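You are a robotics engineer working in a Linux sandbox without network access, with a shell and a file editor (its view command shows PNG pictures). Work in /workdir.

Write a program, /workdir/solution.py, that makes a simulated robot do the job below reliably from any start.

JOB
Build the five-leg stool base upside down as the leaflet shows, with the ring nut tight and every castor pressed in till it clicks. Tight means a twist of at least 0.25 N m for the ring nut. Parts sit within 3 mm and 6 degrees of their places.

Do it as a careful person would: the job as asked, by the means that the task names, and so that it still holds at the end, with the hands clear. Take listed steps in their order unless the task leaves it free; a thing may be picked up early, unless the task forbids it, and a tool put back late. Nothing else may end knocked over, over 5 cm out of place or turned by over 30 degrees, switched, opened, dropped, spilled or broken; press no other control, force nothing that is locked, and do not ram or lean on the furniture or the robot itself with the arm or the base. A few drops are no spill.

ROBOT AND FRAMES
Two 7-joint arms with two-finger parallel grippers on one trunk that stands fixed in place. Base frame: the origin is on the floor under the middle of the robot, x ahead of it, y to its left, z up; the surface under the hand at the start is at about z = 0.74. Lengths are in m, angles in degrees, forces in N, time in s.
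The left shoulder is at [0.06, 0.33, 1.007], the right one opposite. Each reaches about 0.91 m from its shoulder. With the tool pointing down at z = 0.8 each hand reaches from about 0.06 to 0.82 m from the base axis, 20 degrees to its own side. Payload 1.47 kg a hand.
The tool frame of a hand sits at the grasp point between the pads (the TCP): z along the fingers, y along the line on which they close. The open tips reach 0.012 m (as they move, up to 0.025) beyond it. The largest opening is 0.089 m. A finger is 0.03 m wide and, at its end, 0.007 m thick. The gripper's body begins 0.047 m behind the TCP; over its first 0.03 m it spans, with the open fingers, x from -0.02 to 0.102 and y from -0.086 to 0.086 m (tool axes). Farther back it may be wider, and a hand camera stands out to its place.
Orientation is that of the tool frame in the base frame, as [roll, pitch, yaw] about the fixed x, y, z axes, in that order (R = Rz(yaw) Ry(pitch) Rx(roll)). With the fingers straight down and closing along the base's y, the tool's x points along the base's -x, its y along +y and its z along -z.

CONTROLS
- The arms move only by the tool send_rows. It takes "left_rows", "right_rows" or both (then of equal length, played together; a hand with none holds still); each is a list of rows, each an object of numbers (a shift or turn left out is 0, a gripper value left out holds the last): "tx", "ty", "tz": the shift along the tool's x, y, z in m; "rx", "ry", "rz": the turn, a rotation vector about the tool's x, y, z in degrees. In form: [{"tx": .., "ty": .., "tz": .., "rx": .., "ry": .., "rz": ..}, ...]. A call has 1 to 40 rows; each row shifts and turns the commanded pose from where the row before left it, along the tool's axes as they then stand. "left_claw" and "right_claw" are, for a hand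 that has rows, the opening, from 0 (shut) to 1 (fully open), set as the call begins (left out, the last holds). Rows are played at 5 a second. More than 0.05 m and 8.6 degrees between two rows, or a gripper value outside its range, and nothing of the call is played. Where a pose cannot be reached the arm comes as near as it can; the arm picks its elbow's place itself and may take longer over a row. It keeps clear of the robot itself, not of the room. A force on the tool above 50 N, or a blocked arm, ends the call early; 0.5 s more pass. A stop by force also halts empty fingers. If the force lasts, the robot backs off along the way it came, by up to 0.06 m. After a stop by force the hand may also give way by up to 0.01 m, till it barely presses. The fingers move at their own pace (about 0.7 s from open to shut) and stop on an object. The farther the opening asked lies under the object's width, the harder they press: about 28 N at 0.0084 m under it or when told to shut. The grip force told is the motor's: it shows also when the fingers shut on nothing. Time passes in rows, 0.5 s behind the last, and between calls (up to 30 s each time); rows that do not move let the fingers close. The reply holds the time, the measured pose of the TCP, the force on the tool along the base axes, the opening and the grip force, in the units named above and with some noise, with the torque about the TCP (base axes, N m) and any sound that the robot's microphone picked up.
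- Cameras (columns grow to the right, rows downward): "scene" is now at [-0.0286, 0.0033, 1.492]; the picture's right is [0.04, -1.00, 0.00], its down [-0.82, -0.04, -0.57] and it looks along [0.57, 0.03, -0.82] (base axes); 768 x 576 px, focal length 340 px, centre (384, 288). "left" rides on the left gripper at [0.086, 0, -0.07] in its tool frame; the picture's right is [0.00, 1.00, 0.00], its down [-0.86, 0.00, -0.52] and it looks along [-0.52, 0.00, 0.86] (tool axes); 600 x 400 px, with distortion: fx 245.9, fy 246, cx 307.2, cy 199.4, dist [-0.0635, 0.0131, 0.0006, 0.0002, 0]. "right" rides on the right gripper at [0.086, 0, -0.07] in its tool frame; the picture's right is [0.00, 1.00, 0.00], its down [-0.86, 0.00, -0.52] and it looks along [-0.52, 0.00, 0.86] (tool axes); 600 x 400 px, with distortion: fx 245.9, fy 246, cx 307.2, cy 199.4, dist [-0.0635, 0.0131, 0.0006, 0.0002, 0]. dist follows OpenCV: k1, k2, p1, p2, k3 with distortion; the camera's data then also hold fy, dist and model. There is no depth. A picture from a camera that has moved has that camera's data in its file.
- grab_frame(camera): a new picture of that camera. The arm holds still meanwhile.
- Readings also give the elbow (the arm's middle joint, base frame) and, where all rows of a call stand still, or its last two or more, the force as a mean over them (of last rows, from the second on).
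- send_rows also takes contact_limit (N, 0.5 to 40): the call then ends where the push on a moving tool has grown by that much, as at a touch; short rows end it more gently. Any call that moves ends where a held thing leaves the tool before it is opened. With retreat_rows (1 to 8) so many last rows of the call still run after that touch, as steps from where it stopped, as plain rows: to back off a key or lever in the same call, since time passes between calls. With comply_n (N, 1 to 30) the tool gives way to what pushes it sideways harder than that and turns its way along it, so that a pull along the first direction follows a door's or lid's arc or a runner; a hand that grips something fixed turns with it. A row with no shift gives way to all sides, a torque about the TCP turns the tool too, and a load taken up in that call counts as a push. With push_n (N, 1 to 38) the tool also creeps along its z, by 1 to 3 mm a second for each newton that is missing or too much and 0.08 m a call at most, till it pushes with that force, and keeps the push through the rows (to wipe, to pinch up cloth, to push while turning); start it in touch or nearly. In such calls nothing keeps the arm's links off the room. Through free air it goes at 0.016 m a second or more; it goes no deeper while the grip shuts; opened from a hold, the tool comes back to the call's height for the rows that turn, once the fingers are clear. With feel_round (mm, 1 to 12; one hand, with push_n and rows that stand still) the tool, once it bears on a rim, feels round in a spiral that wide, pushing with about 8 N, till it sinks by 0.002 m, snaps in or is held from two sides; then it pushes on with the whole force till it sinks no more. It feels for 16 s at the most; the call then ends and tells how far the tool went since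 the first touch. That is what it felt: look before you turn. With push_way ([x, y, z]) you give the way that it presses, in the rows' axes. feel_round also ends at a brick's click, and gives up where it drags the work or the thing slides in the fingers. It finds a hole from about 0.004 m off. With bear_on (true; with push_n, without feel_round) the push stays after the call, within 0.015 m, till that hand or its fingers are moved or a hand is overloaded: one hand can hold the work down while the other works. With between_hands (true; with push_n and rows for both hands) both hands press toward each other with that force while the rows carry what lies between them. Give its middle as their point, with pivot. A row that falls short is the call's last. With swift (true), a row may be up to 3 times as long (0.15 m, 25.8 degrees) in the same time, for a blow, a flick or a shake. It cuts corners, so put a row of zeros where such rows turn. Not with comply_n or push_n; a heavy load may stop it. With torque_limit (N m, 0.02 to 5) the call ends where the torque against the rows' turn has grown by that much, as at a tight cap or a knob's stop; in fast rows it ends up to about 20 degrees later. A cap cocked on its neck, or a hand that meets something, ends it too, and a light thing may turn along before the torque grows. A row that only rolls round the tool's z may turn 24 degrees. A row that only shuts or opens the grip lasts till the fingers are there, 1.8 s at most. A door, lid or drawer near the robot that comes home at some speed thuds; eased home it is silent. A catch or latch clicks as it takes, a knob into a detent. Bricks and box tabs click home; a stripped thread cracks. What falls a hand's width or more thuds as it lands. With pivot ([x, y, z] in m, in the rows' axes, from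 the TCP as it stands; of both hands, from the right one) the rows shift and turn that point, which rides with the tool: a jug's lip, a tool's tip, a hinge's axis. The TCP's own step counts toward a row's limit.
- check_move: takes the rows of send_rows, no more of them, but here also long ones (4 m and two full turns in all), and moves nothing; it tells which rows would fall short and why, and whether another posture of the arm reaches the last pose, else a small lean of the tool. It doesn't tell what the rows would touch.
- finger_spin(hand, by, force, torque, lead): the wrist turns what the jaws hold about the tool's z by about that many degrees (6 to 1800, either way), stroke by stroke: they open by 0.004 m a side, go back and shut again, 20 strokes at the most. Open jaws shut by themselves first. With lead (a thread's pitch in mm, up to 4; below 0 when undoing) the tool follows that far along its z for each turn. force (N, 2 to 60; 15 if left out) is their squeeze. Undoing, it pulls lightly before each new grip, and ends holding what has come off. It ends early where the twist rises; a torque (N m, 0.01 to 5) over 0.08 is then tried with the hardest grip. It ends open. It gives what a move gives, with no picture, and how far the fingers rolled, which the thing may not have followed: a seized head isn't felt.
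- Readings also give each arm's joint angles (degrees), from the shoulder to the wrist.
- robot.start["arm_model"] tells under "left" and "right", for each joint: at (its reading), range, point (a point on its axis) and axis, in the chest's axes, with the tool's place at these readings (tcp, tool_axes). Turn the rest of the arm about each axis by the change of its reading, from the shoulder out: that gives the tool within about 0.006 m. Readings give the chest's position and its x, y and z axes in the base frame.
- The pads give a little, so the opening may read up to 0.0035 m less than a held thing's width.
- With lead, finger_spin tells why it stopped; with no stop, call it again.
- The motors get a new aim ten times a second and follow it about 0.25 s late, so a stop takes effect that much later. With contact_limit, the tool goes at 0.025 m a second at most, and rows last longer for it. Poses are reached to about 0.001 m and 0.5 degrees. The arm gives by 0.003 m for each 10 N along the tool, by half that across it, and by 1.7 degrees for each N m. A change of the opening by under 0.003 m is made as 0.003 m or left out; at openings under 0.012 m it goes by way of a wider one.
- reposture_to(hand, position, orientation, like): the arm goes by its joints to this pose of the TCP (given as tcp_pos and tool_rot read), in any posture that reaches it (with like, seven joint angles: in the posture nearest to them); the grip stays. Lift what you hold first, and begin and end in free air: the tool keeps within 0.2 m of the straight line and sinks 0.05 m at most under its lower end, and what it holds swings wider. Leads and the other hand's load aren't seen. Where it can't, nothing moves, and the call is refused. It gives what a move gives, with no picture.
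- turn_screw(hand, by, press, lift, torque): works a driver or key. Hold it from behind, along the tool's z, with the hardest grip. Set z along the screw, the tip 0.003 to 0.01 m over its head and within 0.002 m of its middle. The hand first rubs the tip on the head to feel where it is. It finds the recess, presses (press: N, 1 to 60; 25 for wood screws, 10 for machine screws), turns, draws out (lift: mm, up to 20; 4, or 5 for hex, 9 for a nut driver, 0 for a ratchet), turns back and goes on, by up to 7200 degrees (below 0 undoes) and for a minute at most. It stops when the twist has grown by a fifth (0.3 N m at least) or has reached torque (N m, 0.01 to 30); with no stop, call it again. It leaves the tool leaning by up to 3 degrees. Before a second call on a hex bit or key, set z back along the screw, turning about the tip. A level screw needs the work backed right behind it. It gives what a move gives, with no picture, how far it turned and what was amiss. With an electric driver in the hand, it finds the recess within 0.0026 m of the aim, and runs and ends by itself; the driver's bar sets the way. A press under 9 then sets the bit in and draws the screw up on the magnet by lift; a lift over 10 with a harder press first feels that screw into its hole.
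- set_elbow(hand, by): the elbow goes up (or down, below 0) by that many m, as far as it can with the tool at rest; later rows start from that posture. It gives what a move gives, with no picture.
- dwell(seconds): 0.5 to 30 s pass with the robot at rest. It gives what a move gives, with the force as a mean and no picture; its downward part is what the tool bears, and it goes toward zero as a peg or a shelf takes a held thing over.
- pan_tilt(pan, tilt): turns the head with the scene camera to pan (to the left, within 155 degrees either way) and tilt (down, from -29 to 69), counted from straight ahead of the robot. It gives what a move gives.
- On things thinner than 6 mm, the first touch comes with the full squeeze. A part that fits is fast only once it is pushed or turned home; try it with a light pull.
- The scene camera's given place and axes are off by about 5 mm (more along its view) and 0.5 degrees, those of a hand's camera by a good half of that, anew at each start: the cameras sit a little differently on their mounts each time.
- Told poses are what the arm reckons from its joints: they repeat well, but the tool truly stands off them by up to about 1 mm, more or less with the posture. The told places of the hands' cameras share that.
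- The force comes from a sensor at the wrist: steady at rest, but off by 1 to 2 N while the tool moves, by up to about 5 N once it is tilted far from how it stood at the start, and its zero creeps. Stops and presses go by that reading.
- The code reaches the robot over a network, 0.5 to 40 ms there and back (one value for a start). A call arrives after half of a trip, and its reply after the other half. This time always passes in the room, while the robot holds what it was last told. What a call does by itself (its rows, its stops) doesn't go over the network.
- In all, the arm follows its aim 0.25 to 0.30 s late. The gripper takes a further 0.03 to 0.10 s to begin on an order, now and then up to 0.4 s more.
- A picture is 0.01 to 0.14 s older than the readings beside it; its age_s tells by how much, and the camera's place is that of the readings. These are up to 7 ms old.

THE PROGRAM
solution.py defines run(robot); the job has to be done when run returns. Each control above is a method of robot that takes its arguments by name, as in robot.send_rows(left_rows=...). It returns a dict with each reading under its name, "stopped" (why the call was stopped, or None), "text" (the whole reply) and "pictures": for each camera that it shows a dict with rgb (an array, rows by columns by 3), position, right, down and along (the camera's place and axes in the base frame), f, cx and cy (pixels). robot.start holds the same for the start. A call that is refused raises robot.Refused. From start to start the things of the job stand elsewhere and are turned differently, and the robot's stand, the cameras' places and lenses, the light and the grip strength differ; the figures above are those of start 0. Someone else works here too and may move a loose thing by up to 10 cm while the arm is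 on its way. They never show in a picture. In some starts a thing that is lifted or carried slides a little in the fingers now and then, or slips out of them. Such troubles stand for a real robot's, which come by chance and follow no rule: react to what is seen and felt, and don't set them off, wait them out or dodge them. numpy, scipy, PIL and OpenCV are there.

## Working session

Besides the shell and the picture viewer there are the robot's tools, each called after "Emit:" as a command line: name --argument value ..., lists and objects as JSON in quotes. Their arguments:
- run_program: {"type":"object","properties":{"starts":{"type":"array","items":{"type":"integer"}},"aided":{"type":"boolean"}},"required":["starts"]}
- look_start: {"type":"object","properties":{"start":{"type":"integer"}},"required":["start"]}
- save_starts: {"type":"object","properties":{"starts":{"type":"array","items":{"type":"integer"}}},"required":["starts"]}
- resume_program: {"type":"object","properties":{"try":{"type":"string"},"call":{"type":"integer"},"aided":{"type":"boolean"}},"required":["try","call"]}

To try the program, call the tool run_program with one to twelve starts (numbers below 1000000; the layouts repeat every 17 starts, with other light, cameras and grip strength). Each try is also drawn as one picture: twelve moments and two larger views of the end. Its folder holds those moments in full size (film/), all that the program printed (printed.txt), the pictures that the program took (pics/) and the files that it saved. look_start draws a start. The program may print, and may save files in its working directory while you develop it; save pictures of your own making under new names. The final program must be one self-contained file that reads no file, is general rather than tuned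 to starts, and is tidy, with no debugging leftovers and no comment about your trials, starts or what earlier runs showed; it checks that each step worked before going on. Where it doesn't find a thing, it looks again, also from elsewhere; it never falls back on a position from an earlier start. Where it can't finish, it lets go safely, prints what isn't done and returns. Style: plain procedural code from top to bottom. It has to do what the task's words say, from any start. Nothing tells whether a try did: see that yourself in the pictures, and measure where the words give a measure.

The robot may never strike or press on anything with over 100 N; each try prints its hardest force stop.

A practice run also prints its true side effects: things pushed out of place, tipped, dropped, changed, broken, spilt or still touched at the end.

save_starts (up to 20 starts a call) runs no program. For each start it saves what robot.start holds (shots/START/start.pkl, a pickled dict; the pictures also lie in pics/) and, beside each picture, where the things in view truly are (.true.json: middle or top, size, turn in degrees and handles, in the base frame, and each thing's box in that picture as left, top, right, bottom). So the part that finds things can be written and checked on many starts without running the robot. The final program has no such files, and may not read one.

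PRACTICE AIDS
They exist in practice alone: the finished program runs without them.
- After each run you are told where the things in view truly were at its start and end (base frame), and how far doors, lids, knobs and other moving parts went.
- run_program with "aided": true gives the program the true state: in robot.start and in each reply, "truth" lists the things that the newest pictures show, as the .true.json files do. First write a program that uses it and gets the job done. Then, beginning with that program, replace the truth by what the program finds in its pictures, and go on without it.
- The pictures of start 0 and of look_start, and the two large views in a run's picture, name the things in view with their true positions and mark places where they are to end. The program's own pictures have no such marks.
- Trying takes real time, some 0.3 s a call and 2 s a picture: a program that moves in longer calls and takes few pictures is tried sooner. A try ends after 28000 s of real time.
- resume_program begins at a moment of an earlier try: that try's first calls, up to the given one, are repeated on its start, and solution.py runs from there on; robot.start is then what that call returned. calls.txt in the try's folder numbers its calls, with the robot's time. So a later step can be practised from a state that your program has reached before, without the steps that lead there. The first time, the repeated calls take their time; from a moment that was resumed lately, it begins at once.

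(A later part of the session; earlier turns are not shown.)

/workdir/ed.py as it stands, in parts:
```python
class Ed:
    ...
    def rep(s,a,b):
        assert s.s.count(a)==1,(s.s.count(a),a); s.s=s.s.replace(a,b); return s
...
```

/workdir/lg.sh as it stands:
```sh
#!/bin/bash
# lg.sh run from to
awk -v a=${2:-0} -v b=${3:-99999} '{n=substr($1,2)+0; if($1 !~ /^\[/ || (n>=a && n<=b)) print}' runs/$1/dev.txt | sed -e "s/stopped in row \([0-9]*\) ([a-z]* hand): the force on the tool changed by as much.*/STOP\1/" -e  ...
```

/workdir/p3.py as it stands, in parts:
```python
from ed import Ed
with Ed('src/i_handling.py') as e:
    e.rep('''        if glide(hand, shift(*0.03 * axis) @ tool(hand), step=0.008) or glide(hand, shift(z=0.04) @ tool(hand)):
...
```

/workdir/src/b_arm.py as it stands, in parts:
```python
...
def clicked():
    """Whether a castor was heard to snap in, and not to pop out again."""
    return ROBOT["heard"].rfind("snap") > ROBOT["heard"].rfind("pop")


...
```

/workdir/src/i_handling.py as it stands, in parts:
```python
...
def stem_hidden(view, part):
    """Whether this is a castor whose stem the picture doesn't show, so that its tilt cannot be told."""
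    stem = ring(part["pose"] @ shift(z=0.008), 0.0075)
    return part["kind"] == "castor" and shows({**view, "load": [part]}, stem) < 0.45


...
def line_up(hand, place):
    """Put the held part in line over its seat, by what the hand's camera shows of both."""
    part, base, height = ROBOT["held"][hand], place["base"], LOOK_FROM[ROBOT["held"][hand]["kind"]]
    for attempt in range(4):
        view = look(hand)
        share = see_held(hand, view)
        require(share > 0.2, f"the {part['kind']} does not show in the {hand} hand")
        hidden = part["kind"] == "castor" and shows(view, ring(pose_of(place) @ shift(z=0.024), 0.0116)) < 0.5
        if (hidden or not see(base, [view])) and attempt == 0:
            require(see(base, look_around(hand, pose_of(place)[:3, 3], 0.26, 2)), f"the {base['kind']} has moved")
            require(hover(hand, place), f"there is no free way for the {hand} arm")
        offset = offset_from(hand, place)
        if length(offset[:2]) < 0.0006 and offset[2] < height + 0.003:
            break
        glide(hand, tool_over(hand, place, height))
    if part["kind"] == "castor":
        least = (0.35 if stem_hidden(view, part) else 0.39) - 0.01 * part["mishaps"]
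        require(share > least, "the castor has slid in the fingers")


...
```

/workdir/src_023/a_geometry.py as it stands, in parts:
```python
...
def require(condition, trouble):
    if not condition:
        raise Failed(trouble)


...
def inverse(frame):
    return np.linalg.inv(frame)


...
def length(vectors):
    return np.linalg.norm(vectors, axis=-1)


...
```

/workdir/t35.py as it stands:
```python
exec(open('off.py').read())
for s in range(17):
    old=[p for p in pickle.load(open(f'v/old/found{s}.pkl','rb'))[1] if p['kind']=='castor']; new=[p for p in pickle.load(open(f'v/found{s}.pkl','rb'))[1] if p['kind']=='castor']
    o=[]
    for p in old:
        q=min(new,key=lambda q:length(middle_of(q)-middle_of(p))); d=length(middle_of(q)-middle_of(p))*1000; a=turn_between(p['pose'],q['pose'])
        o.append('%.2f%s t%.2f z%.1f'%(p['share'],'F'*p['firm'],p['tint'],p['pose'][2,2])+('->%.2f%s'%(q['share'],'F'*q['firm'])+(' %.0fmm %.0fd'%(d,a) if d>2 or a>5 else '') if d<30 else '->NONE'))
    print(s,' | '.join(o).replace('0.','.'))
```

View /tmp/m.png

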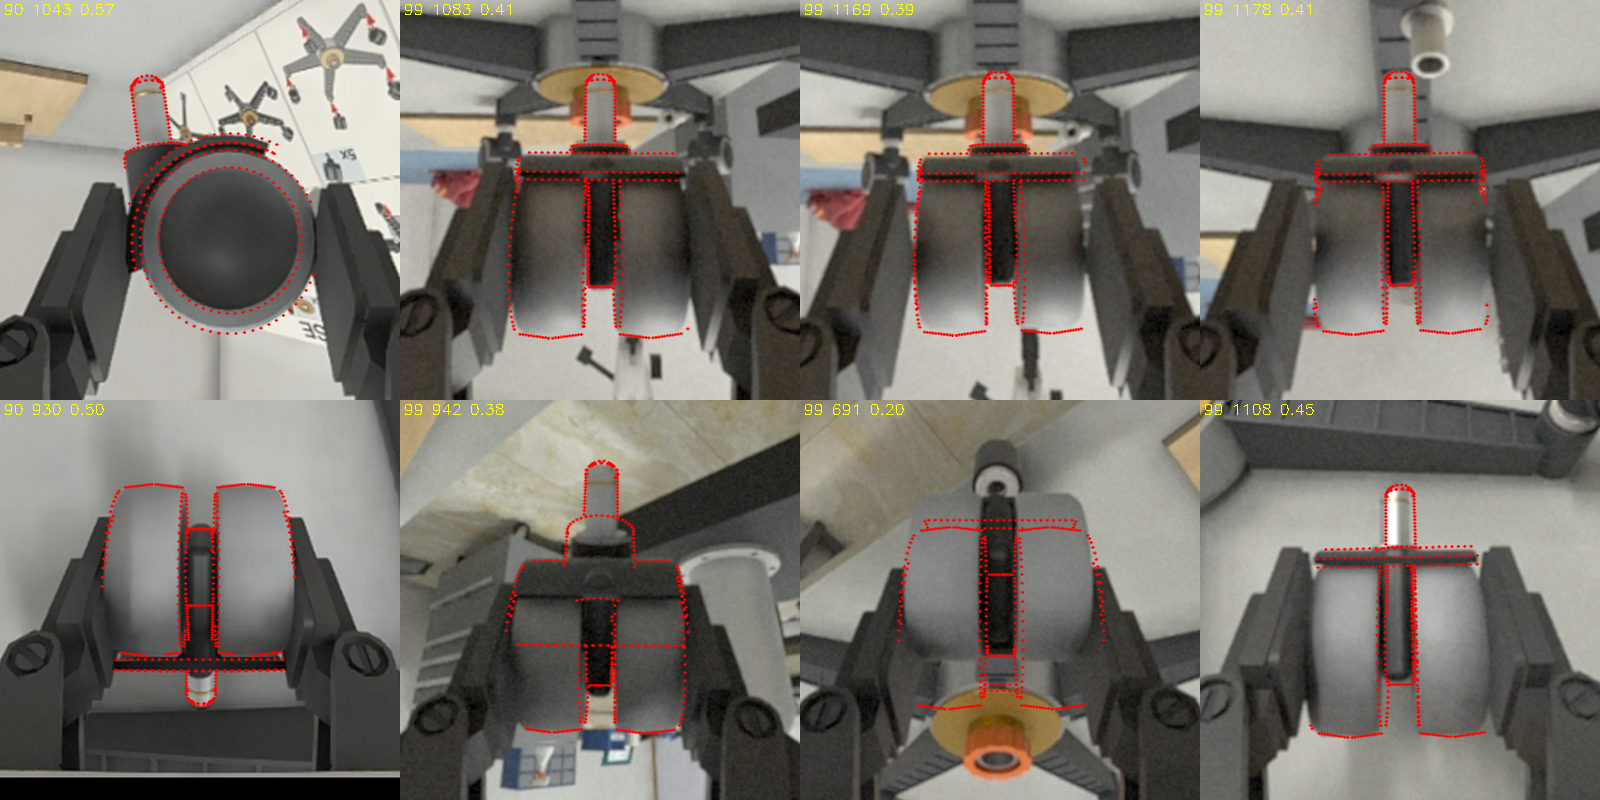

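```bash
cd /workdir && export OMP_NUM_THREADS=1 && python - <<'E'
from ed import Ed
with Ed('src/i_handling.py') as e:
    e.rep('''        least = (0.35 if stem_hidden(view, part) else 0.39) - 0.01 * part["mishaps"]
        require(share > least, "the castor has slid in the fingers")''','''        slide = length(((part["in_hand"] - inverse(part["grasp"]["pose"])) @ WHEEL)[:3, 3])
        least = (0.35 if stem_hidden(view, part) else 0.39) - 0.01 * part["mishaps"]
        require(share > least and slide < 0.011 + 0.003 * part["mishaps"], "the castor has slid in the fingers")''')
E
(python t10.py 0 1 2 3 4 5 6 7 8 > /tmp/a.txt 2>&1 & python t10.py 9 10 11 12 13 14 15 16 > /tmp/b.txt 2>&1; wait; python t35.py > /tmp/c.txt; python mock.py 4 8 > /tmp/m1.txt 2>&1 & python mock.py 14 > /tmp/m2.txt 2>&1; wait) ; grep -h cpu /tmp/a.txt /tmp/b.txt | awk '{printf $NF" "}'; grep -h -c "MISSING" /tmp/a.txt /tmp/b.txt; cat /tmp/c.txt /tmp/m1.txt /tmp/m2.txt
```

```text
Still running in the background as job /tmp/bash_jobs.1000/6ce356925618 (pid 10272).
```

```bash
cat /tmp/bash_jobs.1000/6ce356925618/stdout | cut -c1-220
```

```text
194 87 76 75 106 55 56 53 64 78 94 77 94 80 55 57 58 0
0
0 .56F t.70 z1.0->.53F | .53F t.70 z1.0->.50F | .56F t.63 z1.0->.54F | .52F t.70 z1.0->.51F | .39 t.70 z-.7->.37
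1 .58F t.65 z1.0->.55F | .56 t.70 z1.0->.54 | .55F t.70 z1.0->.52F | .56F t.64 z1.0->.54F | .57F t.57 z1.0->.53F
2 .54F t.70 z1.0->.52F | .55F t.66 z1.0->.53F | .48 t.70 z-.5->.49 | .47 t.70 z1.0->.48 | .45 t.70 z-.3->.45
3 .58F t.70 z1.0->.55F | .56F t.70 z1.0->.54F | .55F t.68 z1.0->.51F | .47 t.70 z-.0->.48 | .43 t.70 z-.6->.43
4 .55F t.70 z1.0->.52F | .53F t.65 z1.0->.50F | .50 t.70 z1.0->.47 | .44 t.70 z.0->.45 | .42 t.70 z.0->.41
5 .54F t.67 z1.0->.53F | .55F t.64 z1.0->.53F | .52F t.70 z1.0->.52F | .50 t.70 z-.4->.49 | .45 t.70 z.0->.49 0mm 5d
6 .58F t.66 z1.0->.57F | .54F t.70 z1.0->.52F | .53F t.70 z1.0->.51F | .53F t.67 z1.0->.52F | .47 t.70 z1.0->.45
7 .55F t.70 z1.0->.54F | .53F t.70 z1.0->.52F | .52F t.70 z1.0->.52F | .46 t.70 z.0->.46 | .42 t.70 z-.0->.43
8 .52 t.63 z1.0->.48 | .49 t.70 z.0->.49 | .52 t.58 z1.0->.52 | .52 t.58 z1.0->.51 | .47 t.70 z-.3->.46
9 .60F t.63 z1.0->.56F | .59F t.64 z1.0->.58F | .60F t.60 z1.0->.56F | .50 t.70 z-.0->.51 | .51 t.64 z1.0->.49
10 .58F t.70 z1.0->.56F | .56 t.70 z1.0->.55 | .57F t.64 z1.0->.54F | .54F t.70 z1.0->.52F | .46 t.70 z-.0->.46
11 .57F t.65 z1.0->.55F | .55F t.69 z1.0->.53F | .56F t.58 z1.0->.54F | .47 t.70 z-.0->.48 | .45 t.59 z1.0->.46
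12 .63F t.57 z1.0->.59F | .58 t.63 z1.0->.55 | .51 t.70 z-.0->.49 | .57 t.56 z1.0->.54 | .52 t.67 z-.1->.52
13 .53 t.70 z.0->.53 | .58F t.55 z1.0->.55F | .51 t.70 z.0->.52 | .55F t.59 z1.0->.54F | .53F t.64 z1.0->.52F
14 .53F t.70 z1.0->.51F | .52F t.70 z1.0->.52F | .51F t.70 z1.0->.49F | .46 t.70 z-.3->.45 | .45 t.70 z-.9->.44
15 .56F t.70 z1.0->.53F | .55F t.70 z1.0->.53F | .53F t.70 z1.0->.50F | .53F t.70 z1.0->.50F | .47 t.70 z.2->.47
16 .55F t.70 z1.0->.53F | .55F t.70 z1.0->.52F | .50 t.70 z1.0->.48 | .49 t.65 z1.0->.48 1mm 12d | .47 t.70 z.4->.46
===== 4
   !! rows out of reach left [ 0.401 -0.127  0.822]
  fit_insert Lcarry[ .69 -.16]c1.5 l43 ->table[ .37 -.08]l35 c4.0 Rfit[ .37 -.08]c.0 l0 ->leg[.26 .01]l0 c.0 cpu 10
  fit_castor Rfit[ .38 -.43]c.2 l12 ->table[ .59 -.15]l34 c5.1 AROUND4 Lfit[ .59 -.15]c.2 l34 ->leg[.65 .24]l15 c.0 cpu 24
  fit_castor Rfit[ .29 -.44]c1.0 l18 ->leg[ .71 -.03]l15 c6.1 Lfit[ .71 -.03]c.5 l30 swivel 60 cpu 24
  fit_castor AROUND4 Rfit[ .47 -.47]c1.2 l10 ->leg[.37 .26]l0 c.0 cpu 2
  fit_castor AROUND4 Rcarry[ .75 -.44]c1.0 l44 ->leg[ .48 -.18]l45 c4.4 Rfit[ .48 -.18]c.2 l15 swivel 0 cpu 16
  fit_castor AROUND4 Rfetch[ .63 -.47]c3.9 l41 ->table[ .61 -.06]l52 c7.0 AROUND4 Rfit[ .61 -.06]c.2 l15 ->leg[.26 .01]l15 c.0 cpu 13
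  total cpu 110 rows 316 swings 123 rad 192
===== 8
  fit_castor AROUND4 Rfit[ .57 -.52]c.8 l11 ->table[.42 .17]l49 c5.0 AROUND4 Lfit[.42 .17]c.2 l34 ->leg[.75 .15]l15 c.0 cpu 22
  fit_castor AROUND4 Rfit[ .67 -.52]c1.4 l4 ->leg[ .76 -.14]l15 c.0 cpu 1
  fit_castor AROUND4 Rfit[ .47 -.53]c1.4 l3 ->leg[.49 .22]l15 c.0 cpu 2
  fit_castor AROUND4 Rcarry[ .75 -.51]c1.0 l1 ->table[ .59 -.14]l0 c11.5 AROUND4 Rcarry[ .59 -.14]c1.0 l45 ->leg[ .49 -.23]l45 c4.4 Rfit[ .49 -.23]c.2 l15 swivel 0 cpu 28
  fit_castor AROUND4 Rfetch[ .34 -.51]c2.9 l52 ->table[ .47 -.12]l24 c1.5 AROUND4 Lfit[ .47 -.12]c.5 l61 ->leg[ .33 -. ]l30 c.0 cpu 31
  total cpu 109 rows 309 swings 133 rad 220
===== 14
  fit_leg Lfetch[.9 .41]c4.4 l46 ->table[.78 .42]l54 c4.4 Lfit[.78 .42]c.0 l0 ->hub[.6 .1]l0 c.0 cpu 13
  fit_insert Rfit[ .73 -.31]c.0 l0 ->table[ .5 -.08]l0 c4.0 Lfit[ .5 -.08]c.0 l0 ->leg[.63 .33]l0 c.0 cpu 16
  fit_insert Rfit[ .54 -.32]c.0 l0 ->table[ .5 -.08]l0 c4.8 Lfit[ .5 -.08]c.2 l15 ->leg[.8 .1]l15 c.0 cpu 15
  fit_castor Rfit[ .69 -.38]c.2 l12 ->table[ .77 -.02]l34 c5.0 AROUND4 Lfit[ .77 -.02]c.2 l34 ->leg[.63 .33]l15 c.0 cpu 21
  fit_castor Rfit[ .61 -.38]c.2 l12 ->table[ .77 -.05]l34 c5.4 AROUND4 Lfit[ .77 -.05]c.5 l19 ->leg[.8 .1]l30 c.0 cpu 19
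  fit_castor AROUND3 Rfetch[ .82 -.45]c3.2 l46 ->table[ .44 -.27]l31 c9.7 AROUND4 Rfit[ .44 -.27]c.5 l61 ->leg[ .65 -.12]l30 c.0 cpu 28
  fit_castor AROUND2 Rfetch[ .49 -.52]c1.9 l15 ->table[ .53 -.03]l43 c1.1 AROUND4 Lfit[ .53 -.03]c.5 l61 NOWAY Lfit[ .53 -.03]c.5 l61 NOWAY Rcarry[ .53 -.03]c1.2 l46 ->leg[ .37 -.04]l45 c4.9 Rfit[ .37 -.04]c.2 l15 swivel
  total cpu 183 rows 351 swings 140 rad 202
```

Emit:
run_program --starts '[90,99,100,102,103,108,110,112,113,115]'

```text
start 90: the program ran to its end; ended at 1639 s after 961 calls; force stops 0; side effects: none; picture: runs/024_start90/film.png
truly, at the start (base frame, m): slotted hub middle [0.684, 0.073, 0.777], turned -60.0 degrees; locking plate middle [0.725, -0.272, 0.768], turned -90.0 degrees; base leg middle [0.454, 0.519, 0.775], turned -60.0 degrees; socket insert middle [0.438, -0.351, 0.767], turned 147.0 degrees; base leg middle [0.563, 0.541, 0.775], turned 85.0 degrees; socket insert middle [0.503, -0.367, 0.767], turned 172.0 degrees; base leg middle [0.538, 0.318, 0.763], turned 2.0 degrees; socket insert middle [0.635, -0.358, 0.767], turned -90.0 degrees; base leg middle [0.719, 0.493, 0.775], turned 87.0 degrees; socket insert middle [0.832, -0.187, 0.755], turned -16.0 degrees; base leg middle [0.875, 0.497, 0.772], turned -32.0 degrees; socket insert middle [0.673, -0.368, 0.767], turned 74.0 degrees; ring nut middle [0.46, -0.212, 0.761], turned -89.0 degrees; grey castor middle [0.435, -0.47, 0.778], turned -9.0 degrees; grey castor middle [0.553, -0.46, 0.776], turned 56.0 degrees; grey castor middle [0.639, -0.428, 0.796], turned 0.0 degrees
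truly, at the end (base frame, m): slotted hub middle [0.568, 0.11, 0.777], turned -18.0 degrees; locking plate middle [0.567, 0.11, 0.794], turned -62.0 degrees; base leg middle [0.453, 0.027, 0.763], turned -145.0 degrees; socket insert middle [0.804, 0.109, 0.771], turned 150.0 degrees; base leg middle [0.453, 0.194, 0.763], turned 143.0 degrees; socket insert middle [0.643, 0.333, 0.771], turned -78.0 degrees; base leg middle [0.613, 0.245, 0.763], turned 71.0 degrees; socket insert middle [0.379, 0.249, 0.771], turned 71.0 degrees; base leg middle [0.612, -0.026, 0.763], turned -72.0 degrees; socket insert middle [0.377, -0.026, 0.771], turned 170.0 degrees; base leg middle [0.71, 0.109, 0.763], turned 0.0 degrees; socket insert middle [0.641, -0.114, 0.771], turned -147.0 degrees; ring nut middle [0.568, 0.11, 0.811], turned -76.0 degrees; grey castor middle [0.363, -0.036, 0.805], turned -145.0 degrees; grey castor middle [0.646, -0.13, 0.805], turned -71.0 degrees; grey castor middle [0.82, 0.109, 0.805], turned 0.0 degrees
The stool base is built.

start 99: the program ran to its end; ended at 1920 s after 1148 calls; force stops 0; side effects: none; picture: runs/024_start99/film.png
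truly, at the start (base frame, m): slotted hub middle [0.675, 0.069, 0.777], turned -118.0 degrees; locking plate middle [0.707, -0.22, 0.768], turned -87.0 degrees; base leg middle [0.418, 0.469, 0.775], turned 108.0 degrees; socket insert middle [0.453, -0.319, 0.767], turned -87.0 degrees; base leg middle [0.542, 0.523, 0.775], turned 95.0 degrees; socket insert middle [0.537, -0.315, 0.767], turned -87.0 degrees; base leg middle [0.619, 0.484, 0.775], turned 98.0 degrees; socket insert middle [0.586, -0.32, 0.767], turned 145.0 degrees; base leg middle [0.705, 0.463, 0.775], turned 79.0 degrees; socket insert middle [0.818, -0.177, 0.767], turned 154.0 degrees; base leg middle [0.84, 0.498, 0.773], turned 123.0 degrees; socket insert middle [0.729, -0.307, 0.767], turned 127.0 degrees; ring nut middle [0.552, -0.155, 0.758], turned 124.0 degrees; grey castor middle [0.483, -0.484, 0.779], turned 105.0 degrees; grey castor middle [0.545, -0.385, 0.796], turned 3.0 degrees; grey castor middle [0.629, -0.38, 0.796], turned 3.0 degrees
truly, at the end (base frame, m): slotted hub middle [0.565, 0.099, 0.777], turned 54.0 degrees; locking plate middle [0.566, 0.099, 0.794], turned -32.0 degrees; base leg middle [0.451, 0.183, 0.763], turned 144.0 degrees; socket insert middle [0.637, -0.125, 0.771], turned 81.0 degrees; base leg middle [0.609, 0.234, 0.763], turned 72.0 degrees; socket insert middle [0.801, 0.101, 0.771], turned -19.0 degrees; base leg middle [0.451, 0.016, 0.763], turned -144.0 degrees; socket insert middle [0.377, 0.238, 0.771], turned -31.0 degrees; base leg middle [0.609, -0.036, 0.763], turned -73.0 degrees; socket insert middle [0.376, -0.039, 0.771], turned -51.0 degrees; base leg middle [0.707, 0.1, 0.763], turned 0.0 degrees; socket insert middle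 [0.638, 0.322, 0.771], turned 168.0 degrees; ring nut middle [0.565, 0.099, 0.811], turned -63.0 degrees; grey castor middle [0.641, -0.141, 0.805], turned -73.0 degrees; grey castor middle [0.817, 0.101, 0.805], turned 0.0 degrees; grey castor middle [0.362, -0.049, 0.805], turned -143.0 degrees
Trouble: the hub did not come up with the hand.
Trouble: the leg is not where it was.
Trouble: the left hand met something.
Trouble: the left arm was stopped on its way.
The stool base is built.

start 100: the program ran to its end; ended at 1263 s after 793 calls; force stops 0; side effects: none; picture: runs/024_start100/film.png
truly, at the start (base frame, m): slotted hub middle [0.607, 0.084, 0.777], turned -157.0 degrees; locking plate middle [0.725, -0.272, 0.768], turned -90.0 degrees; base leg middle [0.461, 0.481, 0.775], turned 76.0 degrees; socket insert middle [0.467, -0.358, 0.767], turned -90.0 degrees; base leg middle [0.534, 0.431, 0.775], turned 89.0 degrees; socket insert middle [0.551, -0.358, 0.767], turned -90.0 degrees; base leg middle [0.618, 0.43, 0.775], turned 89.0 degrees; socket insert middle [0.507, -0.364, 0.767], turned -35.0 degrees; base leg middle [0.702, 0.43, 0.775], turned 89.0 degrees; socket insert middle [0.672, -0.373, 0.767], turned -41.0 degrees; base leg middle [0.786, 0.429, 0.775], turned 89.0 degrees; socket insert middle [0.814, -0.22, 0.767], turned -50.0 degrees; ring nut middle [0.64, -0.166, 0.749], turned 15.0 degrees; grey castor middle [0.471, -0.428, 0.796], turned 0.0 degrees; grey castor middle [0.555, -0.428, 0.796], turned 0.0 degrees; grey castor middle [0.639, -0.428, 0.796], turned 0.0 degrees
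truly, at the end (base frame, m): slotted hub middle [0.601, 0.041, 0.777], turned 12.0 degrees; locking plate middle [0.602, 0.041, 0.794], turned 57.0 degrees; base leg middle [0.543, -0.088, 0.763], turned -115.0 degrees; socket insert middle [0.777, -0.116, 0.771], turned 34.0 degrees; base leg middle [0.572, 0.181, 0.763], turned 102.0 degrees; socket insert middle [0.554, 0.272, 0.771], turned -140.0 degrees; base leg middle [0.725, 0.112, 0.763], turned 29.0 degrees; socket insert middle [0.368, 0.066, 0.771], turned -130.0 degrees; base leg middle [0.46, 0.056, 0.763], turned 174.0 degrees; socket insert middle [0.806, 0.157, 0.771], turned 47.0 degrees; base leg middle [0.707, -0.054, 0.763], turned -42.0 degrees; ring nut middle [0.601, 0.041, 0.811], turned 119.0 degrees; grey castor middle [0.789, -0.127, 0.805], turned -42.0 degrees; grey castor middle [0.55, 0.288, 0.805], turned 102.0 degrees; grey castor middle [0.82, 0.166, 0.805], turned 29.0 degrees; grey castor middle [0.351, 0.069, 0.805], turned 169.0 degrees
Trouble: the leg was not gripped well.
The stool base is built.

start 102: the program ran to its end; ended at 1173 s after 788 calls; force stops 0; side effects: none; picture: runs/024_start102/film.png
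truly, at the start (base frame, m): slotted hub middle [0.444, 0.114, 0.777], turned 144.0 degrees; locking plate middle [0.575, -0.272, 0.768], turned -90.0 degrees; base leg middle [0.318, 0.511, 0.775], turned 80.0 degrees; socket insert middle [0.332, -0.368, 0.767], turned -10.0 degrees; base leg middle [0.405, 0.54, 0.775], turned 77.0 degrees; socket insert middle [0.378, -0.376, 0.767], turned -123.0 degrees; base leg middle [0.486, 0.489, 0.775], turned 71.0 degrees; socket insert middle [0.449, -0.367, 0.767], turned -149.0 degrees; base leg middle [0.569, 0.503, 0.775], turned 77.0 degrees; socket insert middle [0.726, -0.168, 0.755], turned 6.0 degrees; base leg middle [0.662, 0.48, 0.775], turned -107.0 degrees; socket insert middle [0.617, -0.363, 0.767], turned 46.0 degrees; ring nut middle [0.311, -0.277, 0.761], turned 162.0 degrees; grey castor middle [0.389, -0.53, 0.774], turned 49.0 degrees; grey castor middle [0.405, -0.428, 0.796], turned 0.0 degrees; grey castor middle [0.489, -0.428, 0.796], turned 0.0 degrees
truly, at the end (base frame, m): slotted hub middle [0.462, 0.061, 0.777], turned 168.0 degrees; locking plate middle [0.462, 0.061, 0.794], turned -63.0 degrees; base leg middle [0.584, -0.012, 0.763], turned -31.0 degrees; socket insert middle [0.413, -0.168, 0.771], turned 18.0 degrees; base leg middle [0.32, 0.046, 0.763], turned -174.0 degrees; socket insert middle [0.242, 0.086, 0.75], turned 25.0 degrees; base leg middle [0.568, 0.156, 0.763], turned 42.0 degrees; socket insert middle [0.637, 0.218, 0.771], turned 28.0 degrees; base leg middle [0.405, 0.191, 0.763], turned 114.0 degrees; base leg middle [0.432, -0.077, 0.763], turned -102.0 degrees; ring nut middle [0.462, 0.061, 0.811], turned -31.0 degrees; grey castor middle [0.409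, -0.184, 0.805], turned -103.0 degrees; grey castor middle [0.211, 0.034, 0.805], turned -174.0 degrees; grey castor middle [0.679, -0.068, 0.805], turned -30.0 degrees; grey castor middle [0.361, 0.291, 0.805], turned 114.0 degrees; grey castor middle [0.65, 0.229, 0.805], turned 43.0 degrees
Trouble: the leg did not come up with the hand.
The stool base is built.

start 103: the program ran to its end; ended at 967 s after 664 calls; force stops 0; side effects: none; picture: runs/024_start103/film.png
truly, at the start (base frame, m): slotted hub middle [0.469, 0.121, 0.777], turned 106.0 degrees; locking plate middle [0.565, -0.272, 0.768], turned -90.0 degrees; base leg middle [0.305, 0.474, 0.775], turned 64.0 degrees; socket insert middle [0.307, -0.358, 0.767], turned -90.0 degrees; base leg middle [0.403, 0.516, 0.775], turned 85.0 degrees; socket insert middle [0.365, -0.361, 0.767], turned 93.0 degrees; base leg middle [0.453, 0.433, 0.775], turned 89.0 degrees; socket insert middle [0.454, -0.363, 0.767], turned 111.0 degrees; base leg middle [0.569, 0.471, 0.775], turned -81.0 degrees; socket insert middle [0.547, -0.371, 0.767], turned -68.0 degrees; base leg middle [0.654, 0.496, 0.775], turned 85.0 degrees; socket insert middle [0.695, -0.19, 0.755], turned -134.0 degrees; ring nut middle [0.35, -0.162, 0.749], turned 53.0 degrees; grey castor middle [0.311, -0.428, 0.796], turned 0.0 degrees; grey castor middle [0.395, -0.428, 0.796], turned 0.0 degrees; grey castor middle [0.479, -0.428, 0.796], turned 0.0 degrees
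truly, at the end (base frame, m): slotted hub middle [0.474, 0.06, 0.777], turned 96.0 degrees; locking plate middle [0.475, 0.059, 0.794], turned -63.0 degrees; base leg middle [0.598, -0.01, 0.763], turned -29.0 degrees; socket insert middle [0.428, -0.17, 0.771], turned -120.0 degrees; base leg middle [0.416, 0.19, 0.763], turned 114.0 degrees; socket insert middle [0.241, 0.036, 0.771], turned 156.0 degrees; base leg middle [0.58, 0.156, 0.763], turned 42.0 degrees; socket insert middle [0.379, 0.275, 0.771], turned 115.0 degrees; base leg middle [0.333, 0.046, 0.763], turned -174.0 degrees; socket insert middle [0.649, 0.218, 0.771], turned 107.0 degrees; base leg middle [0.446, -0.079, 0.763], turned -102.0 degrees; ring nut middle [0.474, 0.06, 0.811], turned -56.0 degrees; grey castor middle [0.424, -0.187, 0.805], turned -100.0 degrees; grey castor middle [0.224, 0.034, 0.805], turned -174.0 degrees; grey castor middle [0.694, -0.063, 0.805], turned -28.0 degrees; grey castor middle [0.372, 0.29, 0.805], turned 114.0 degrees
Trouble: the nut was not gripped well.
The stool base is built.

start 108: the program ran to its end; ended at 1214 s after 800 calls; force stops 0; side effects: none; picture: runs/024_start108/film.png
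truly, at the start (base frame, m): slotted hub middle [0.641, 0.149, 0.777], turned 55.0 degrees; locking plate middle [0.675, -0.222, 0.768], turned -90.0 degrees; base leg middle [0.482, 0.354, 0.763], turned 148.0 degrees; socket insert middle [0.417, -0.308, 0.767], turned -90.0 degrees; base leg middle [0.501, 0.555, 0.775], turned 90.0 degrees; socket insert middle [0.501, -0.308, 0.767], turned -90.0 degrees; base leg middle [0.585, 0.555, 0.775], turned 90.0 degrees; socket insert middle [0.55, -0.328, 0.767], turned -90.0 degrees; base leg middle [0.669, 0.555, 0.775], turned 90.0 degrees; socket insert middle [0.631, -0.325, 0.767], turned 20.0 degrees; base leg middle [0.819, 0.434, 0.763], turned 63.0 degrees; socket insert middle [0.767, -0.274, 0.767], turned 135.0 degrees; ring nut middle [0.458, -0.208, 0.761], turned 1.0 degrees; grey castor middle [0.421, -0.378, 0.796], turned 0.0 degrees; grey castor middle [0.505, -0.378, 0.796], turned 0.0 degrees; grey castor middle [0.589, -0.378, 0.796], turned 0.0 degrees
truly, at the end (base frame, m): slotted hub middle [0.56, 0.13, 0.777], turned -145.0 degrees; locking plate middle [0.56, 0.131, 0.794], turned -154.0 degrees; base leg middle [0.475, 0.016, 0.763], turned -127.0 degrees; socket insert middle [0.338, 0.206, 0.771], turned -63.0 degrees; base leg middle [0.563, 0.272, 0.763], turned 89.0 degrees; socket insert middle [0.786, 0.199, 0.771], turned 1.0 degrees; base leg middle [0.426, 0.176, 0.763], turned 161.0 degrees; socket insert middle [0.697, -0.062, 0.771], turned 68.0 degrees; base leg middle [0.697, 0.172, 0.763], turned 17.0 degrees; socket insert middle [0.564, 0.365, 0.771], turned -71.0 degrees; base leg middle [0.643, 0.014, 0.763], turned -54.0 degrees; socket insert middle [0.42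, -0.058, 0.771], turned 23.0 degrees; ring nut middle [0.56, 0.13, 0.811], turned 87.0 degrees; grey castor middle [0.801, 0.204, 0.805], turned 17.0 degrees; grey castor middle [0.564, 0.382, 0.805], turned 90.0 degrees; grey castor middle [0.409, -0.072, 0.805], turned -127.0 degrees
Trouble: the left arm was stopped on its way.
The stool base is built.

start 110: the program ran to its end; ended at 1503 s after 915 calls; force stops 0; side effects: none; picture: runs/024_start110/film.png
truly, at the start (base frame, m): slotted hub middle [0.552, -0.028, 0.777], turned 164.0 degrees; locking plate middle [0.668, -0.334, 0.768], turned -92.0 degrees; base leg middle [0.42, 0.311, 0.772], turned 83.0 degrees; socket insert middle [0.407, -0.412, 0.767], turned -92.0 degrees; base leg middle [0.478, 0.461, 0.775], turned 90.0 degrees; socket insert middle [0.524, -0.41, 0.767], turned -115.0 degrees; base leg middle [0.562, 0.461, 0.775], turned 90.0 degrees; socket insert middle [0.575, -0.417, 0.767], turned -92.0 degrees; base leg middle [0.646, 0.461, 0.775], turned 90.0 degrees; socket insert middle [0.77, -0.313, 0.767], turned 171.0 degrees; base leg middle [0.749, 0.41, 0.775], turned 117.0 degrees; socket insert middle [0.771, -0.233, 0.755], turned -107.0 degrees; ring nut middle [0.383, -0.259, 0.758], turned -38.0 degrees; grey castor middle [0.379, -0.526, 0.777], turned 36.0 degrees; grey castor middle [0.471, -0.5, 0.791], turned 87.0 degrees; grey castor middle [0.578, -0.501, 0.791], turned 58.0 degrees
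truly, at the end (base frame, m): slotted hub middle [0.559, 0.005, 0.777], turned -53.0 degrees; locking plate middle [0.559, 0.006, 0.794], turned 122.0 degrees; base leg middle [0.513, 0.139, 0.763], turned 109.0 degrees; socket insert middle [0.484, 0.226, 0.771], turned -100.0 degrees; base leg middle [0.517, -0.13, 0.763], turned -108.0 degrees; base leg middle [0.418, 0.002, 0.763], turned -179.0 degrees; socket insert middle [0.748, 0.146, 0.771], turned 67.0 degrees; base leg middle [0.673, 0.09, 0.763], turned 37.0 degrees; base leg middle [0.676, -0.076, 0.763], turned -34.0 degrees; socket insert middle [0.325, 0.001, 0.771], turned 75.0 degrees; ring nut middle [0.559, 0.005, 0.811], turned -35.0 degrees; grey castor middle [0.308, 0.0, 0.805], turned -178.0 degrees; grey castor middle [0.478, 0.242, 0.805], turned 110.0 degrees; grey castor middle [0.761, 0.156, 0.805], turned 37.0 degrees; grey castor middle [0.767, -0.138, 0.805], turned -34.0 degrees; grey castor middle [0.484, -0.235, 0.805], turned -108.0 degrees
Trouble: the leg did not go in.
The stool base is built.

start 112: the program ran to its end; ended at 1448 s after 898 calls; force stops 0; side effects: none; picture: runs/024_start112/film.png
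truly, at the start (base frame, m): slotted hub middle [0.55, 0.064, 0.777], turned 37.0 degrees; locking plate middle [0.575, -0.322, 0.768], turned -90.0 degrees; base leg middle [0.265, 0.39, 0.775], turned 97.0 degrees; socket insert middle [0.317, -0.408, 0.767], turned -90.0 degrees; base leg middle [0.336, 0.425, 0.775], turned 90.0 degrees; socket insert middle [0.436, -0.419, 0.767], turned -18.0 degrees; base leg middle [0.442, 0.307, 0.772], turned 105.0 degrees; socket insert middle [0.485, -0.408, 0.767], turned -90.0 degrees; base leg middle [0.556, 0.46, 0.775], turned 93.0 degrees; socket insert middle [0.71, -0.294, 0.755], turned 90.0 degrees; base leg middle [0.745, 0.411, 0.763], turned 101.0 degrees; socket insert middle [0.72, -0.19, 0.755], turned -41.0 degrees; ring nut middle [0.469, -0.162, 0.749], turned 164.0 degrees; grey castor middle [0.321, -0.478, 0.796], turned 0.0 degrees; grey castor middle [0.405, -0.478, 0.796], turned 0.0 degrees; grey castor middle [0.489, -0.478, 0.796], turned 0.0 degrees
truly, at the end (base frame, m): slotted hub middle [0.47, -0.021, 0.777], turned -67.0 degrees; locking plate middle [0.471, -0.021, 0.794], turned 131.0 degrees; base leg middle [0.563, -0.129, 0.763], turned -49.0 degrees; base leg middle [0.398, -0.142, 0.763], turned -121.0 degrees; socket insert middle [0.242, 0.031, 0.771], turned -148.0 degrees; base leg middle [0.601, 0.036, 0.763], turned 24.0 degrees; base leg middle [0.332, 0.01, 0.763], turned 167.0 degrees; base leg middle [0.457, 0.121, 0.763], turned 95.0 degrees; ring nut middle [0.47, -0.021, 0.811], turned -103.0 degrees; grey castor middle [0.342, -0.236, 0.805], turned -122.0 degrees; grey castor middle [0.701, 0.08, 0.805], turned 23.0 degrees; grey castor middle [0.447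, 0.23, 0.805], turned 95.0 degrees; grey castor middle [0.634, -0.212, 0.805], turned -50.0 degrees; grey castor middle [0.226, 0.035, 0.805], turned 167.0 degrees; leg board middle [0.472, 0.457, 0.746], turned -87.0 degrees; castor board middle [0.485, -0.39, 0.759], turned -90.0 degrees
Trouble: the left arm was stopped on its way.
Trouble: the leg was not gripped well.
Trouble: the right arm was stopped on its way.
The stool base is built.

start 113: the program ran to its end; ended at 1094 s after 694 calls; force stops 0; side effects: none; picture: runs/024_start113/film.png
truly, at the start (base frame, m): slotted hub middle [0.399, 0.015, 0.777], turned 12.0 degrees; locking plate middle [0.534, -0.287, 0.768], turned -89.0 degrees; base leg middle [0.326, 0.468, 0.775], turned 77.0 degrees; socket insert middle [0.279, -0.38, 0.767], turned -89.0 degrees; base leg middle [0.366, 0.309, 0.763], turned 3.0 degrees; socket insert middle [0.363, -0.378, 0.767], turned -89.0 degrees; base leg middle [0.439, 0.508, 0.775], turned 95.0 degrees; socket insert middle [0.447, -0.376, 0.767], turned -89.0 degrees; base leg middle [0.539, 0.515, 0.775], turned 99.0 degrees; socket insert middle [0.623, -0.234, 0.767], turned -31.0 degrees; base leg middle [0.707, 0.414, 0.763], turned 86.0 degrees; socket insert middle [0.459, -0.184, 0.755], turned 104.0 degrees; ring nut middle [0.32, -0.163, 0.749], turned 71.0 degrees; grey castor middle [0.289, -0.44, 0.791], turned -89.0 degrees; grey castor middle [0.368, -0.448, 0.796], turned 2.0 degrees; grey castor middle [0.452, -0.445, 0.796], turned 2.0 degrees
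truly, at the end (base frame, m): slotted hub middle [0.466, 0.03, 0.777], turned -54.0 degrees; locking plate middle [0.467, 0.03, 0.794], turned 115.0 degrees; base leg middle [0.422, -0.104, 0.763], turned -109.0 degrees; socket insert middle [0.393, -0.192, 0.771], turned 73.0 degrees; base leg middle [0.581, -0.054, 0.763], turned -36.0 degrees; socket insert middle [0.231, 0.031, 0.771], turned -73.0 degrees; base leg middle [0.423, 0.166, 0.763], turned 108.0 degrees; base leg middle [0.582, 0.113, 0.763], turned 35.0 degrees; base leg middle [0.324, 0.03, 0.763], turned 180.0 degrees; socket insert middle [0.658, 0.167, 0.771], turned -85.0 degrees; ring nut middle [0.466, 0.03, 0.811], turned 101.0 degrees; grey castor middle [0.214, 0.03, 0.805], turned -179.0 degrees; grey castor middle [0.67, -0.119, 0.805], turned -36.0 degrees; grey castor middle [0.671, 0.177, 0.805], turned 36.0 degrees; grey castor middle [0.389, 0.27, 0.805], turned 108.0 degrees; grey castor middle [0.387, -0.208, 0.805], turned -109.0 degrees
The stool base is built.

start 115: the program ran to its end; ended at 1279 s after 789 calls; force stops 0; side effects: none; picture: runs/024_start115/film.png
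truly, at the start (base frame, m): slotted hub middle [0.498, 0.089, 0.777], turned -24.0 degrees; locking plate middle [0.625, -0.222, 0.768], turned -90.0 degrees; base leg middle [0.349, 0.489, 0.775], turned 97.0 degrees; socket insert middle [0.348, -0.309, 0.767], turned 154.0 degrees; base leg middle [0.432, 0.5, 0.775], turned 97.0 degrees; socket insert middle [0.492, -0.308, 0.767], turned -157.0 degrees; base leg middle [0.516, 0.51, 0.775], turned 97.0 degrees; socket insert middle [0.535, -0.308, 0.767], turned -90.0 degrees; base leg middle [0.599, 0.52, 0.775], turned 97.0 degrees; socket insert middle [0.712, -0.131, 0.755], turned -161.0 degrees; base leg middle [0.783, 0.457, 0.77], turned 171.0 degrees; socket insert middle [0.721, -0.223, 0.767], turned -172.0 degrees; ring nut middle [0.544, -0.092, 0.749], turned -153.0 degrees; grey castor middle [0.371, -0.378, 0.796], turned 0.0 degrees; grey castor middle [0.411, -0.306, 0.776], turned 135.0 degrees; grey castor middle [0.539, -0.378, 0.796], turned 0.0 degrees
truly, at the end (base frame, m): slotted hub middle [0.519, 0.101, 0.777], turned -66.0 degrees; locking plate middle [0.519, 0.101, 0.794], turned 54.0 degrees; base leg middle [0.506, 0.242, 0.763], turned 95.0 degrees; socket insert middle [0.403, -0.103, 0.771], turned -64.0 degrees; base leg middle [0.381, 0.132, 0.763], turned 168.0 degrees; socket insert middle [0.29, 0.152, 0.771], turned 18.0 degrees; base leg middle [0.449, -0.023, 0.763], turned -120.0 degrees; socket insert middle [0.736, 0.194, 0.771], turned 71.0 degrees; base leg middle [0.65, 0.157, 0.763], turned 23.0 degrees; socket insert middle [0.676, -0.075, 0.771], turned 33.0 degrees; base leg middle [0.614, -0.005, 0.763], turned -48.0 degrees; socket insert middle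 [0.498, 0.335, 0.771], turned -92.0 degrees; ring nut middle [0.519, 0.101, 0.811], turned 102.0 degrees; grey castor middle [0.751, 0.201, 0.805], turned 24.0 degrees; grey castor middle [0.274, 0.155, 0.805], turned 168.0 degrees; grey castor middle [0.496, 0.351, 0.805], turned 95.0 degrees
The stool base is built.
```

```bash
cd /workdir; grep -n "FIT_INSERT\|FIT_CASTOR\|line_up leg\|height insert" runs/024_start102/dev.txt | cut -c1-140
```

```text
173:[422 t631] FIT_INSERT insert real 1251 cpu 190
178:[433 t658]   line_up leg [637.8, 218.5, 764.4] lean 30 cost 0.0
186:[443 t667]     height insert 6.4 [0.54, 0.54, 0.54] 0.78
189:[453 t682] FIT_INSERT insert real 1332 cpu 193
195:[464 t705]   line_up leg [365.4, 275.9, 764.8] lean 0 cost 0.0
207:[481 t718]     height insert 3.0 [0.59, 0.54, 0.56] 0.79
210:[490 t736] FIT_INSERT insert real 1406 cpu 196
215:[501 t754]   line_up leg [666.4, -58.3, 764.8] lean 0 cost 0.0
225:[514 t765]     height insert 1.3 [0.62, 0.61, 0.61] 0.77
226:[514 t765] FIT_INSERT insert real 1455 cpu 198
233:[524 t784]   line_up leg [226.7, 34.6, 764.5] lean 0 cost 0.0
245:[540 t800]     height insert 12.8 [0.68, 0.69, 0.68] 0.35
248:[549 t815] FIT_INSERT insert real 1568 cpu 202
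253:[559 t832]   line_up leg [413.5, -172.3, 765.0] lean 15 cost 0.0
265:[576 t846]     height insert 1.0 [0.47, 0.45, 0.44] 0.8
266:[576 t846] FIT_CASTOR castor real 1633 cpu 205
271:[586 t864]   line_up leg [635.8, 217.7, 762.6] lean 30 cost 0.0
285:[613 t898] FIT_CASTOR castor real 1735 cpu 208
290:[623 t915]   line_up leg [365.7, 275.9, 763.0] lean 0 cost 0.0
302:[638 t931] FIT_CASTOR castor real 1803 cpu 211
307:[648 t948]   line_up leg [662.9, -57.6, 763.0] lean 0 cost 0.0
322:[667 t968] FIT_CASTOR castor real 1883 cpu 214
327:[677 t986]   line_up leg [223.9, 36.4, 762.8] lean 0 cost 0.0
339:[691 t1002] FIT_CASTOR castor real 1945 cpu 216
358:[741 t1112]   line_up leg [411.3, -170.0, 763.2] lean 45 cost 4.5
```

View /workdir/runs/024_start102/film.png

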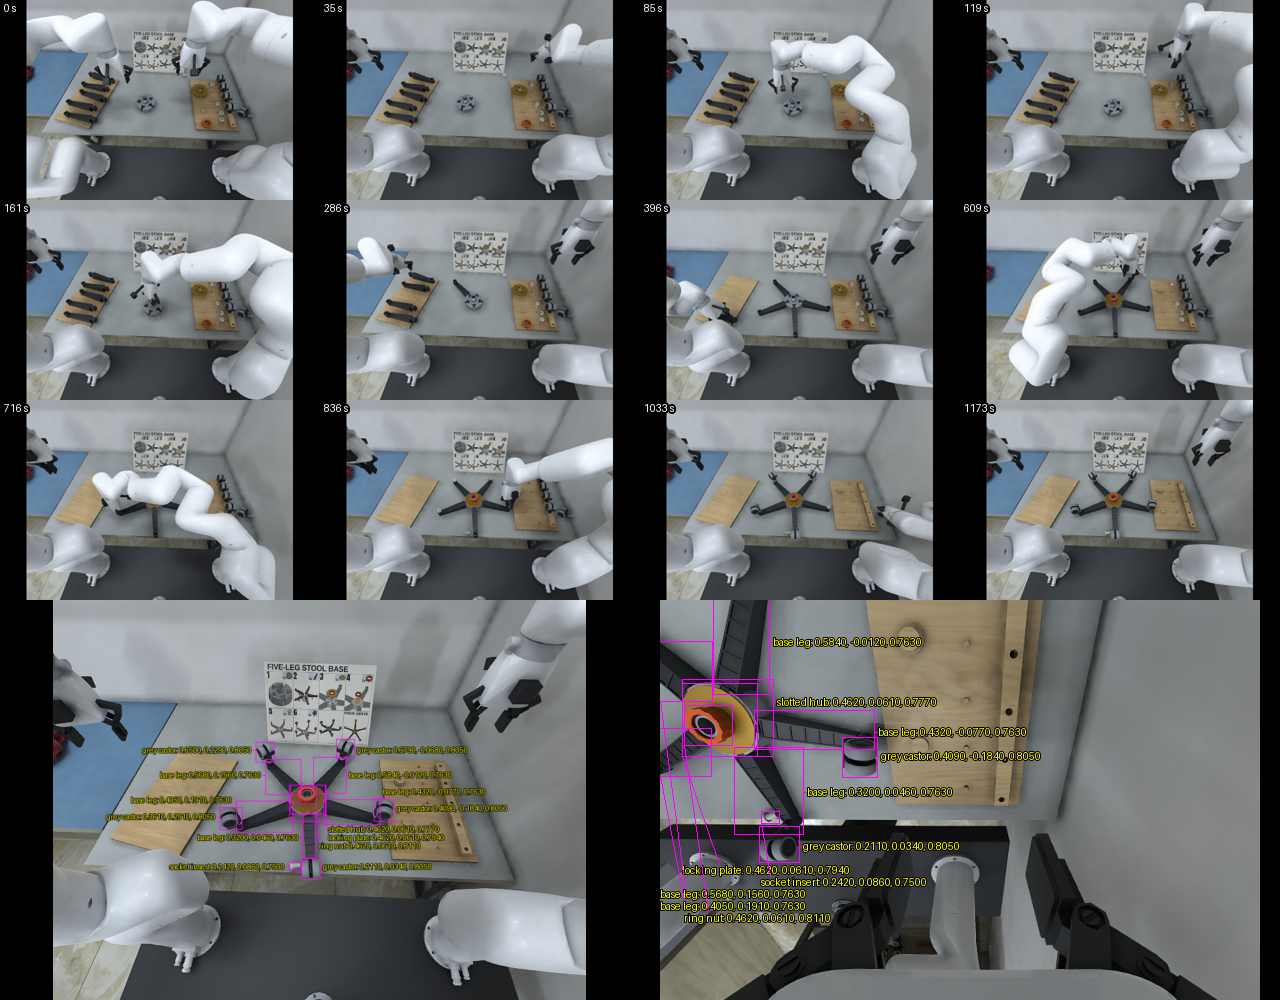

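```bash
cd /workdir && ./lg.sh 024_start102 514 549 170;  ./lg.sh 024_start102 677 691 150; ls runs/024_start102/pics | sed -n 1,3p; ls runs/024_start102/ | grep "^[co]05[2-4]"; grep -h "height insert" runs/02[234]_*/dev.txt | awk '{print $5, $NF}' | sort -k2 -n | head -12 | tr '\n' ';'
```

```text
514 height insert 1.3 [.62 .61 .61] .77
514 FIT_INSERT insert
514 grip right insert [377.2 -374.7 751.9] [0 0 1] fit cost .0 lean 0 w 23
518 see insert True [.68] [1.1 -.1 0 0 0 0]
518 see insert True [.67] [.9 -.2 0 0 0 0]
518 see castor True [.57] [.9 -.6 0 0 0 -.9]
520 right {cl: 5} F [-.3 -.1 -.2] w 33.8 z 797.8 Tz -.01 
521 gripped True w 22.7
524 line_up leg [226.7 34.6 764.5] lean 0 cost .0
526 held insert [.14] .21 [18.8 -.7 8.3 -.5 20.1 .1] w 19.4
526 see leg True [.61] [.6 1.3 0 0 0 0]
529 held insert [.03] .36 [34.6 1 -7.6 .8 36.1 -.7] w 19.4
529 see leg True [.64] [-.6 -.4 0 0 0 -.2]
532 held insert [.31] .54 [9.5 -.4 -6.2 .3 7.1 -.6] w 19.4
532 see leg True [.56] [-2.4 0 0 0 0 -.1]
535 held insert [.49] .49 [4.1 1.1 3.2 .2 .7 -.3] w 19.4
535 see leg True [.53] [-.5 0 0 0 0 0]
535 offset [-.2 -.3 18.1]
536 right {cl: 5 cn: 2} F [1.5 .2 -.5] w 19.4 z 843.5 Tz .04 
536 lowered [-.4 -.3 0]
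540 height insert 12.8 [.68 .69 .68] .35
544 right {cl: 4} F [-.3 -.1 -.1] w 14.0 z 805.9 Tz -.01 
549 tamp insert -5.3
549 FIT_INSERT insert
549 grip right insert [332.1 -366.9 751.9] [0 0 1] fit cost .2 lean 15 w 23
677 line_up leg [223.9 36.4 762.8] lean 0 cost .0
679 held castor [.39] .39 [1.1 .2 2.2 .3 -.2 .4] w 47.9
679 see leg True [.51] [4.9 2.1 0 0 0 .6]
682 held castor [.41] .41 [1.1 .2 2.5 .2 -.2 .5] w 47.9
682 see leg True [.55] [.1 -1.9 0 0 0 -.5]
682 offset [.5 .3 60]
684 right {cl: 5 cn: 2} F [-1 -.4 -.6] w 47.9 z 839.5 Tz -.01 STOP10
684 lowered [-.3 .5 3.5]
686 press [-.4 .8 3.4] turn [-.1 .4 -.1]
687 right {} F [-2.8 -4 14.9] w 47.9 z 837.8 Tz -.06 
688 right {} F [-4.5 -6.4 20.8] w 47.9 z 836.9 Tz -.14 heard: snap
689 right {} F [-.1 .6 3.1] w 47.9 z 837.1 Tz -.04 
691 FIT_CASTOR castor
691 HUNT castor
000_left.json
000_left.png
000_right.json
c0526held.pkl
c0526see.pkl
c0529held.pkl
c0529see.pkl
c0532held.pkl
c0532see.pkl
c0535held.pkl
c0535see.pkl
o0526held.jpg
o0526see.jpg
o0529held.jpg
o0529see.jpg
o0532held.jpg
o0532see.jpg
o0535held.jpg
o0535see.jpg
12.8 0.35;-0.3 0.64;4.0 0.65;1.5 0.66;1.3 0.67;3.6 0.67;5.6 0.67;-2.2 0.68;1.0 0.68;1.8 0.68;2.6 0.68;3.5 0.68;
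```

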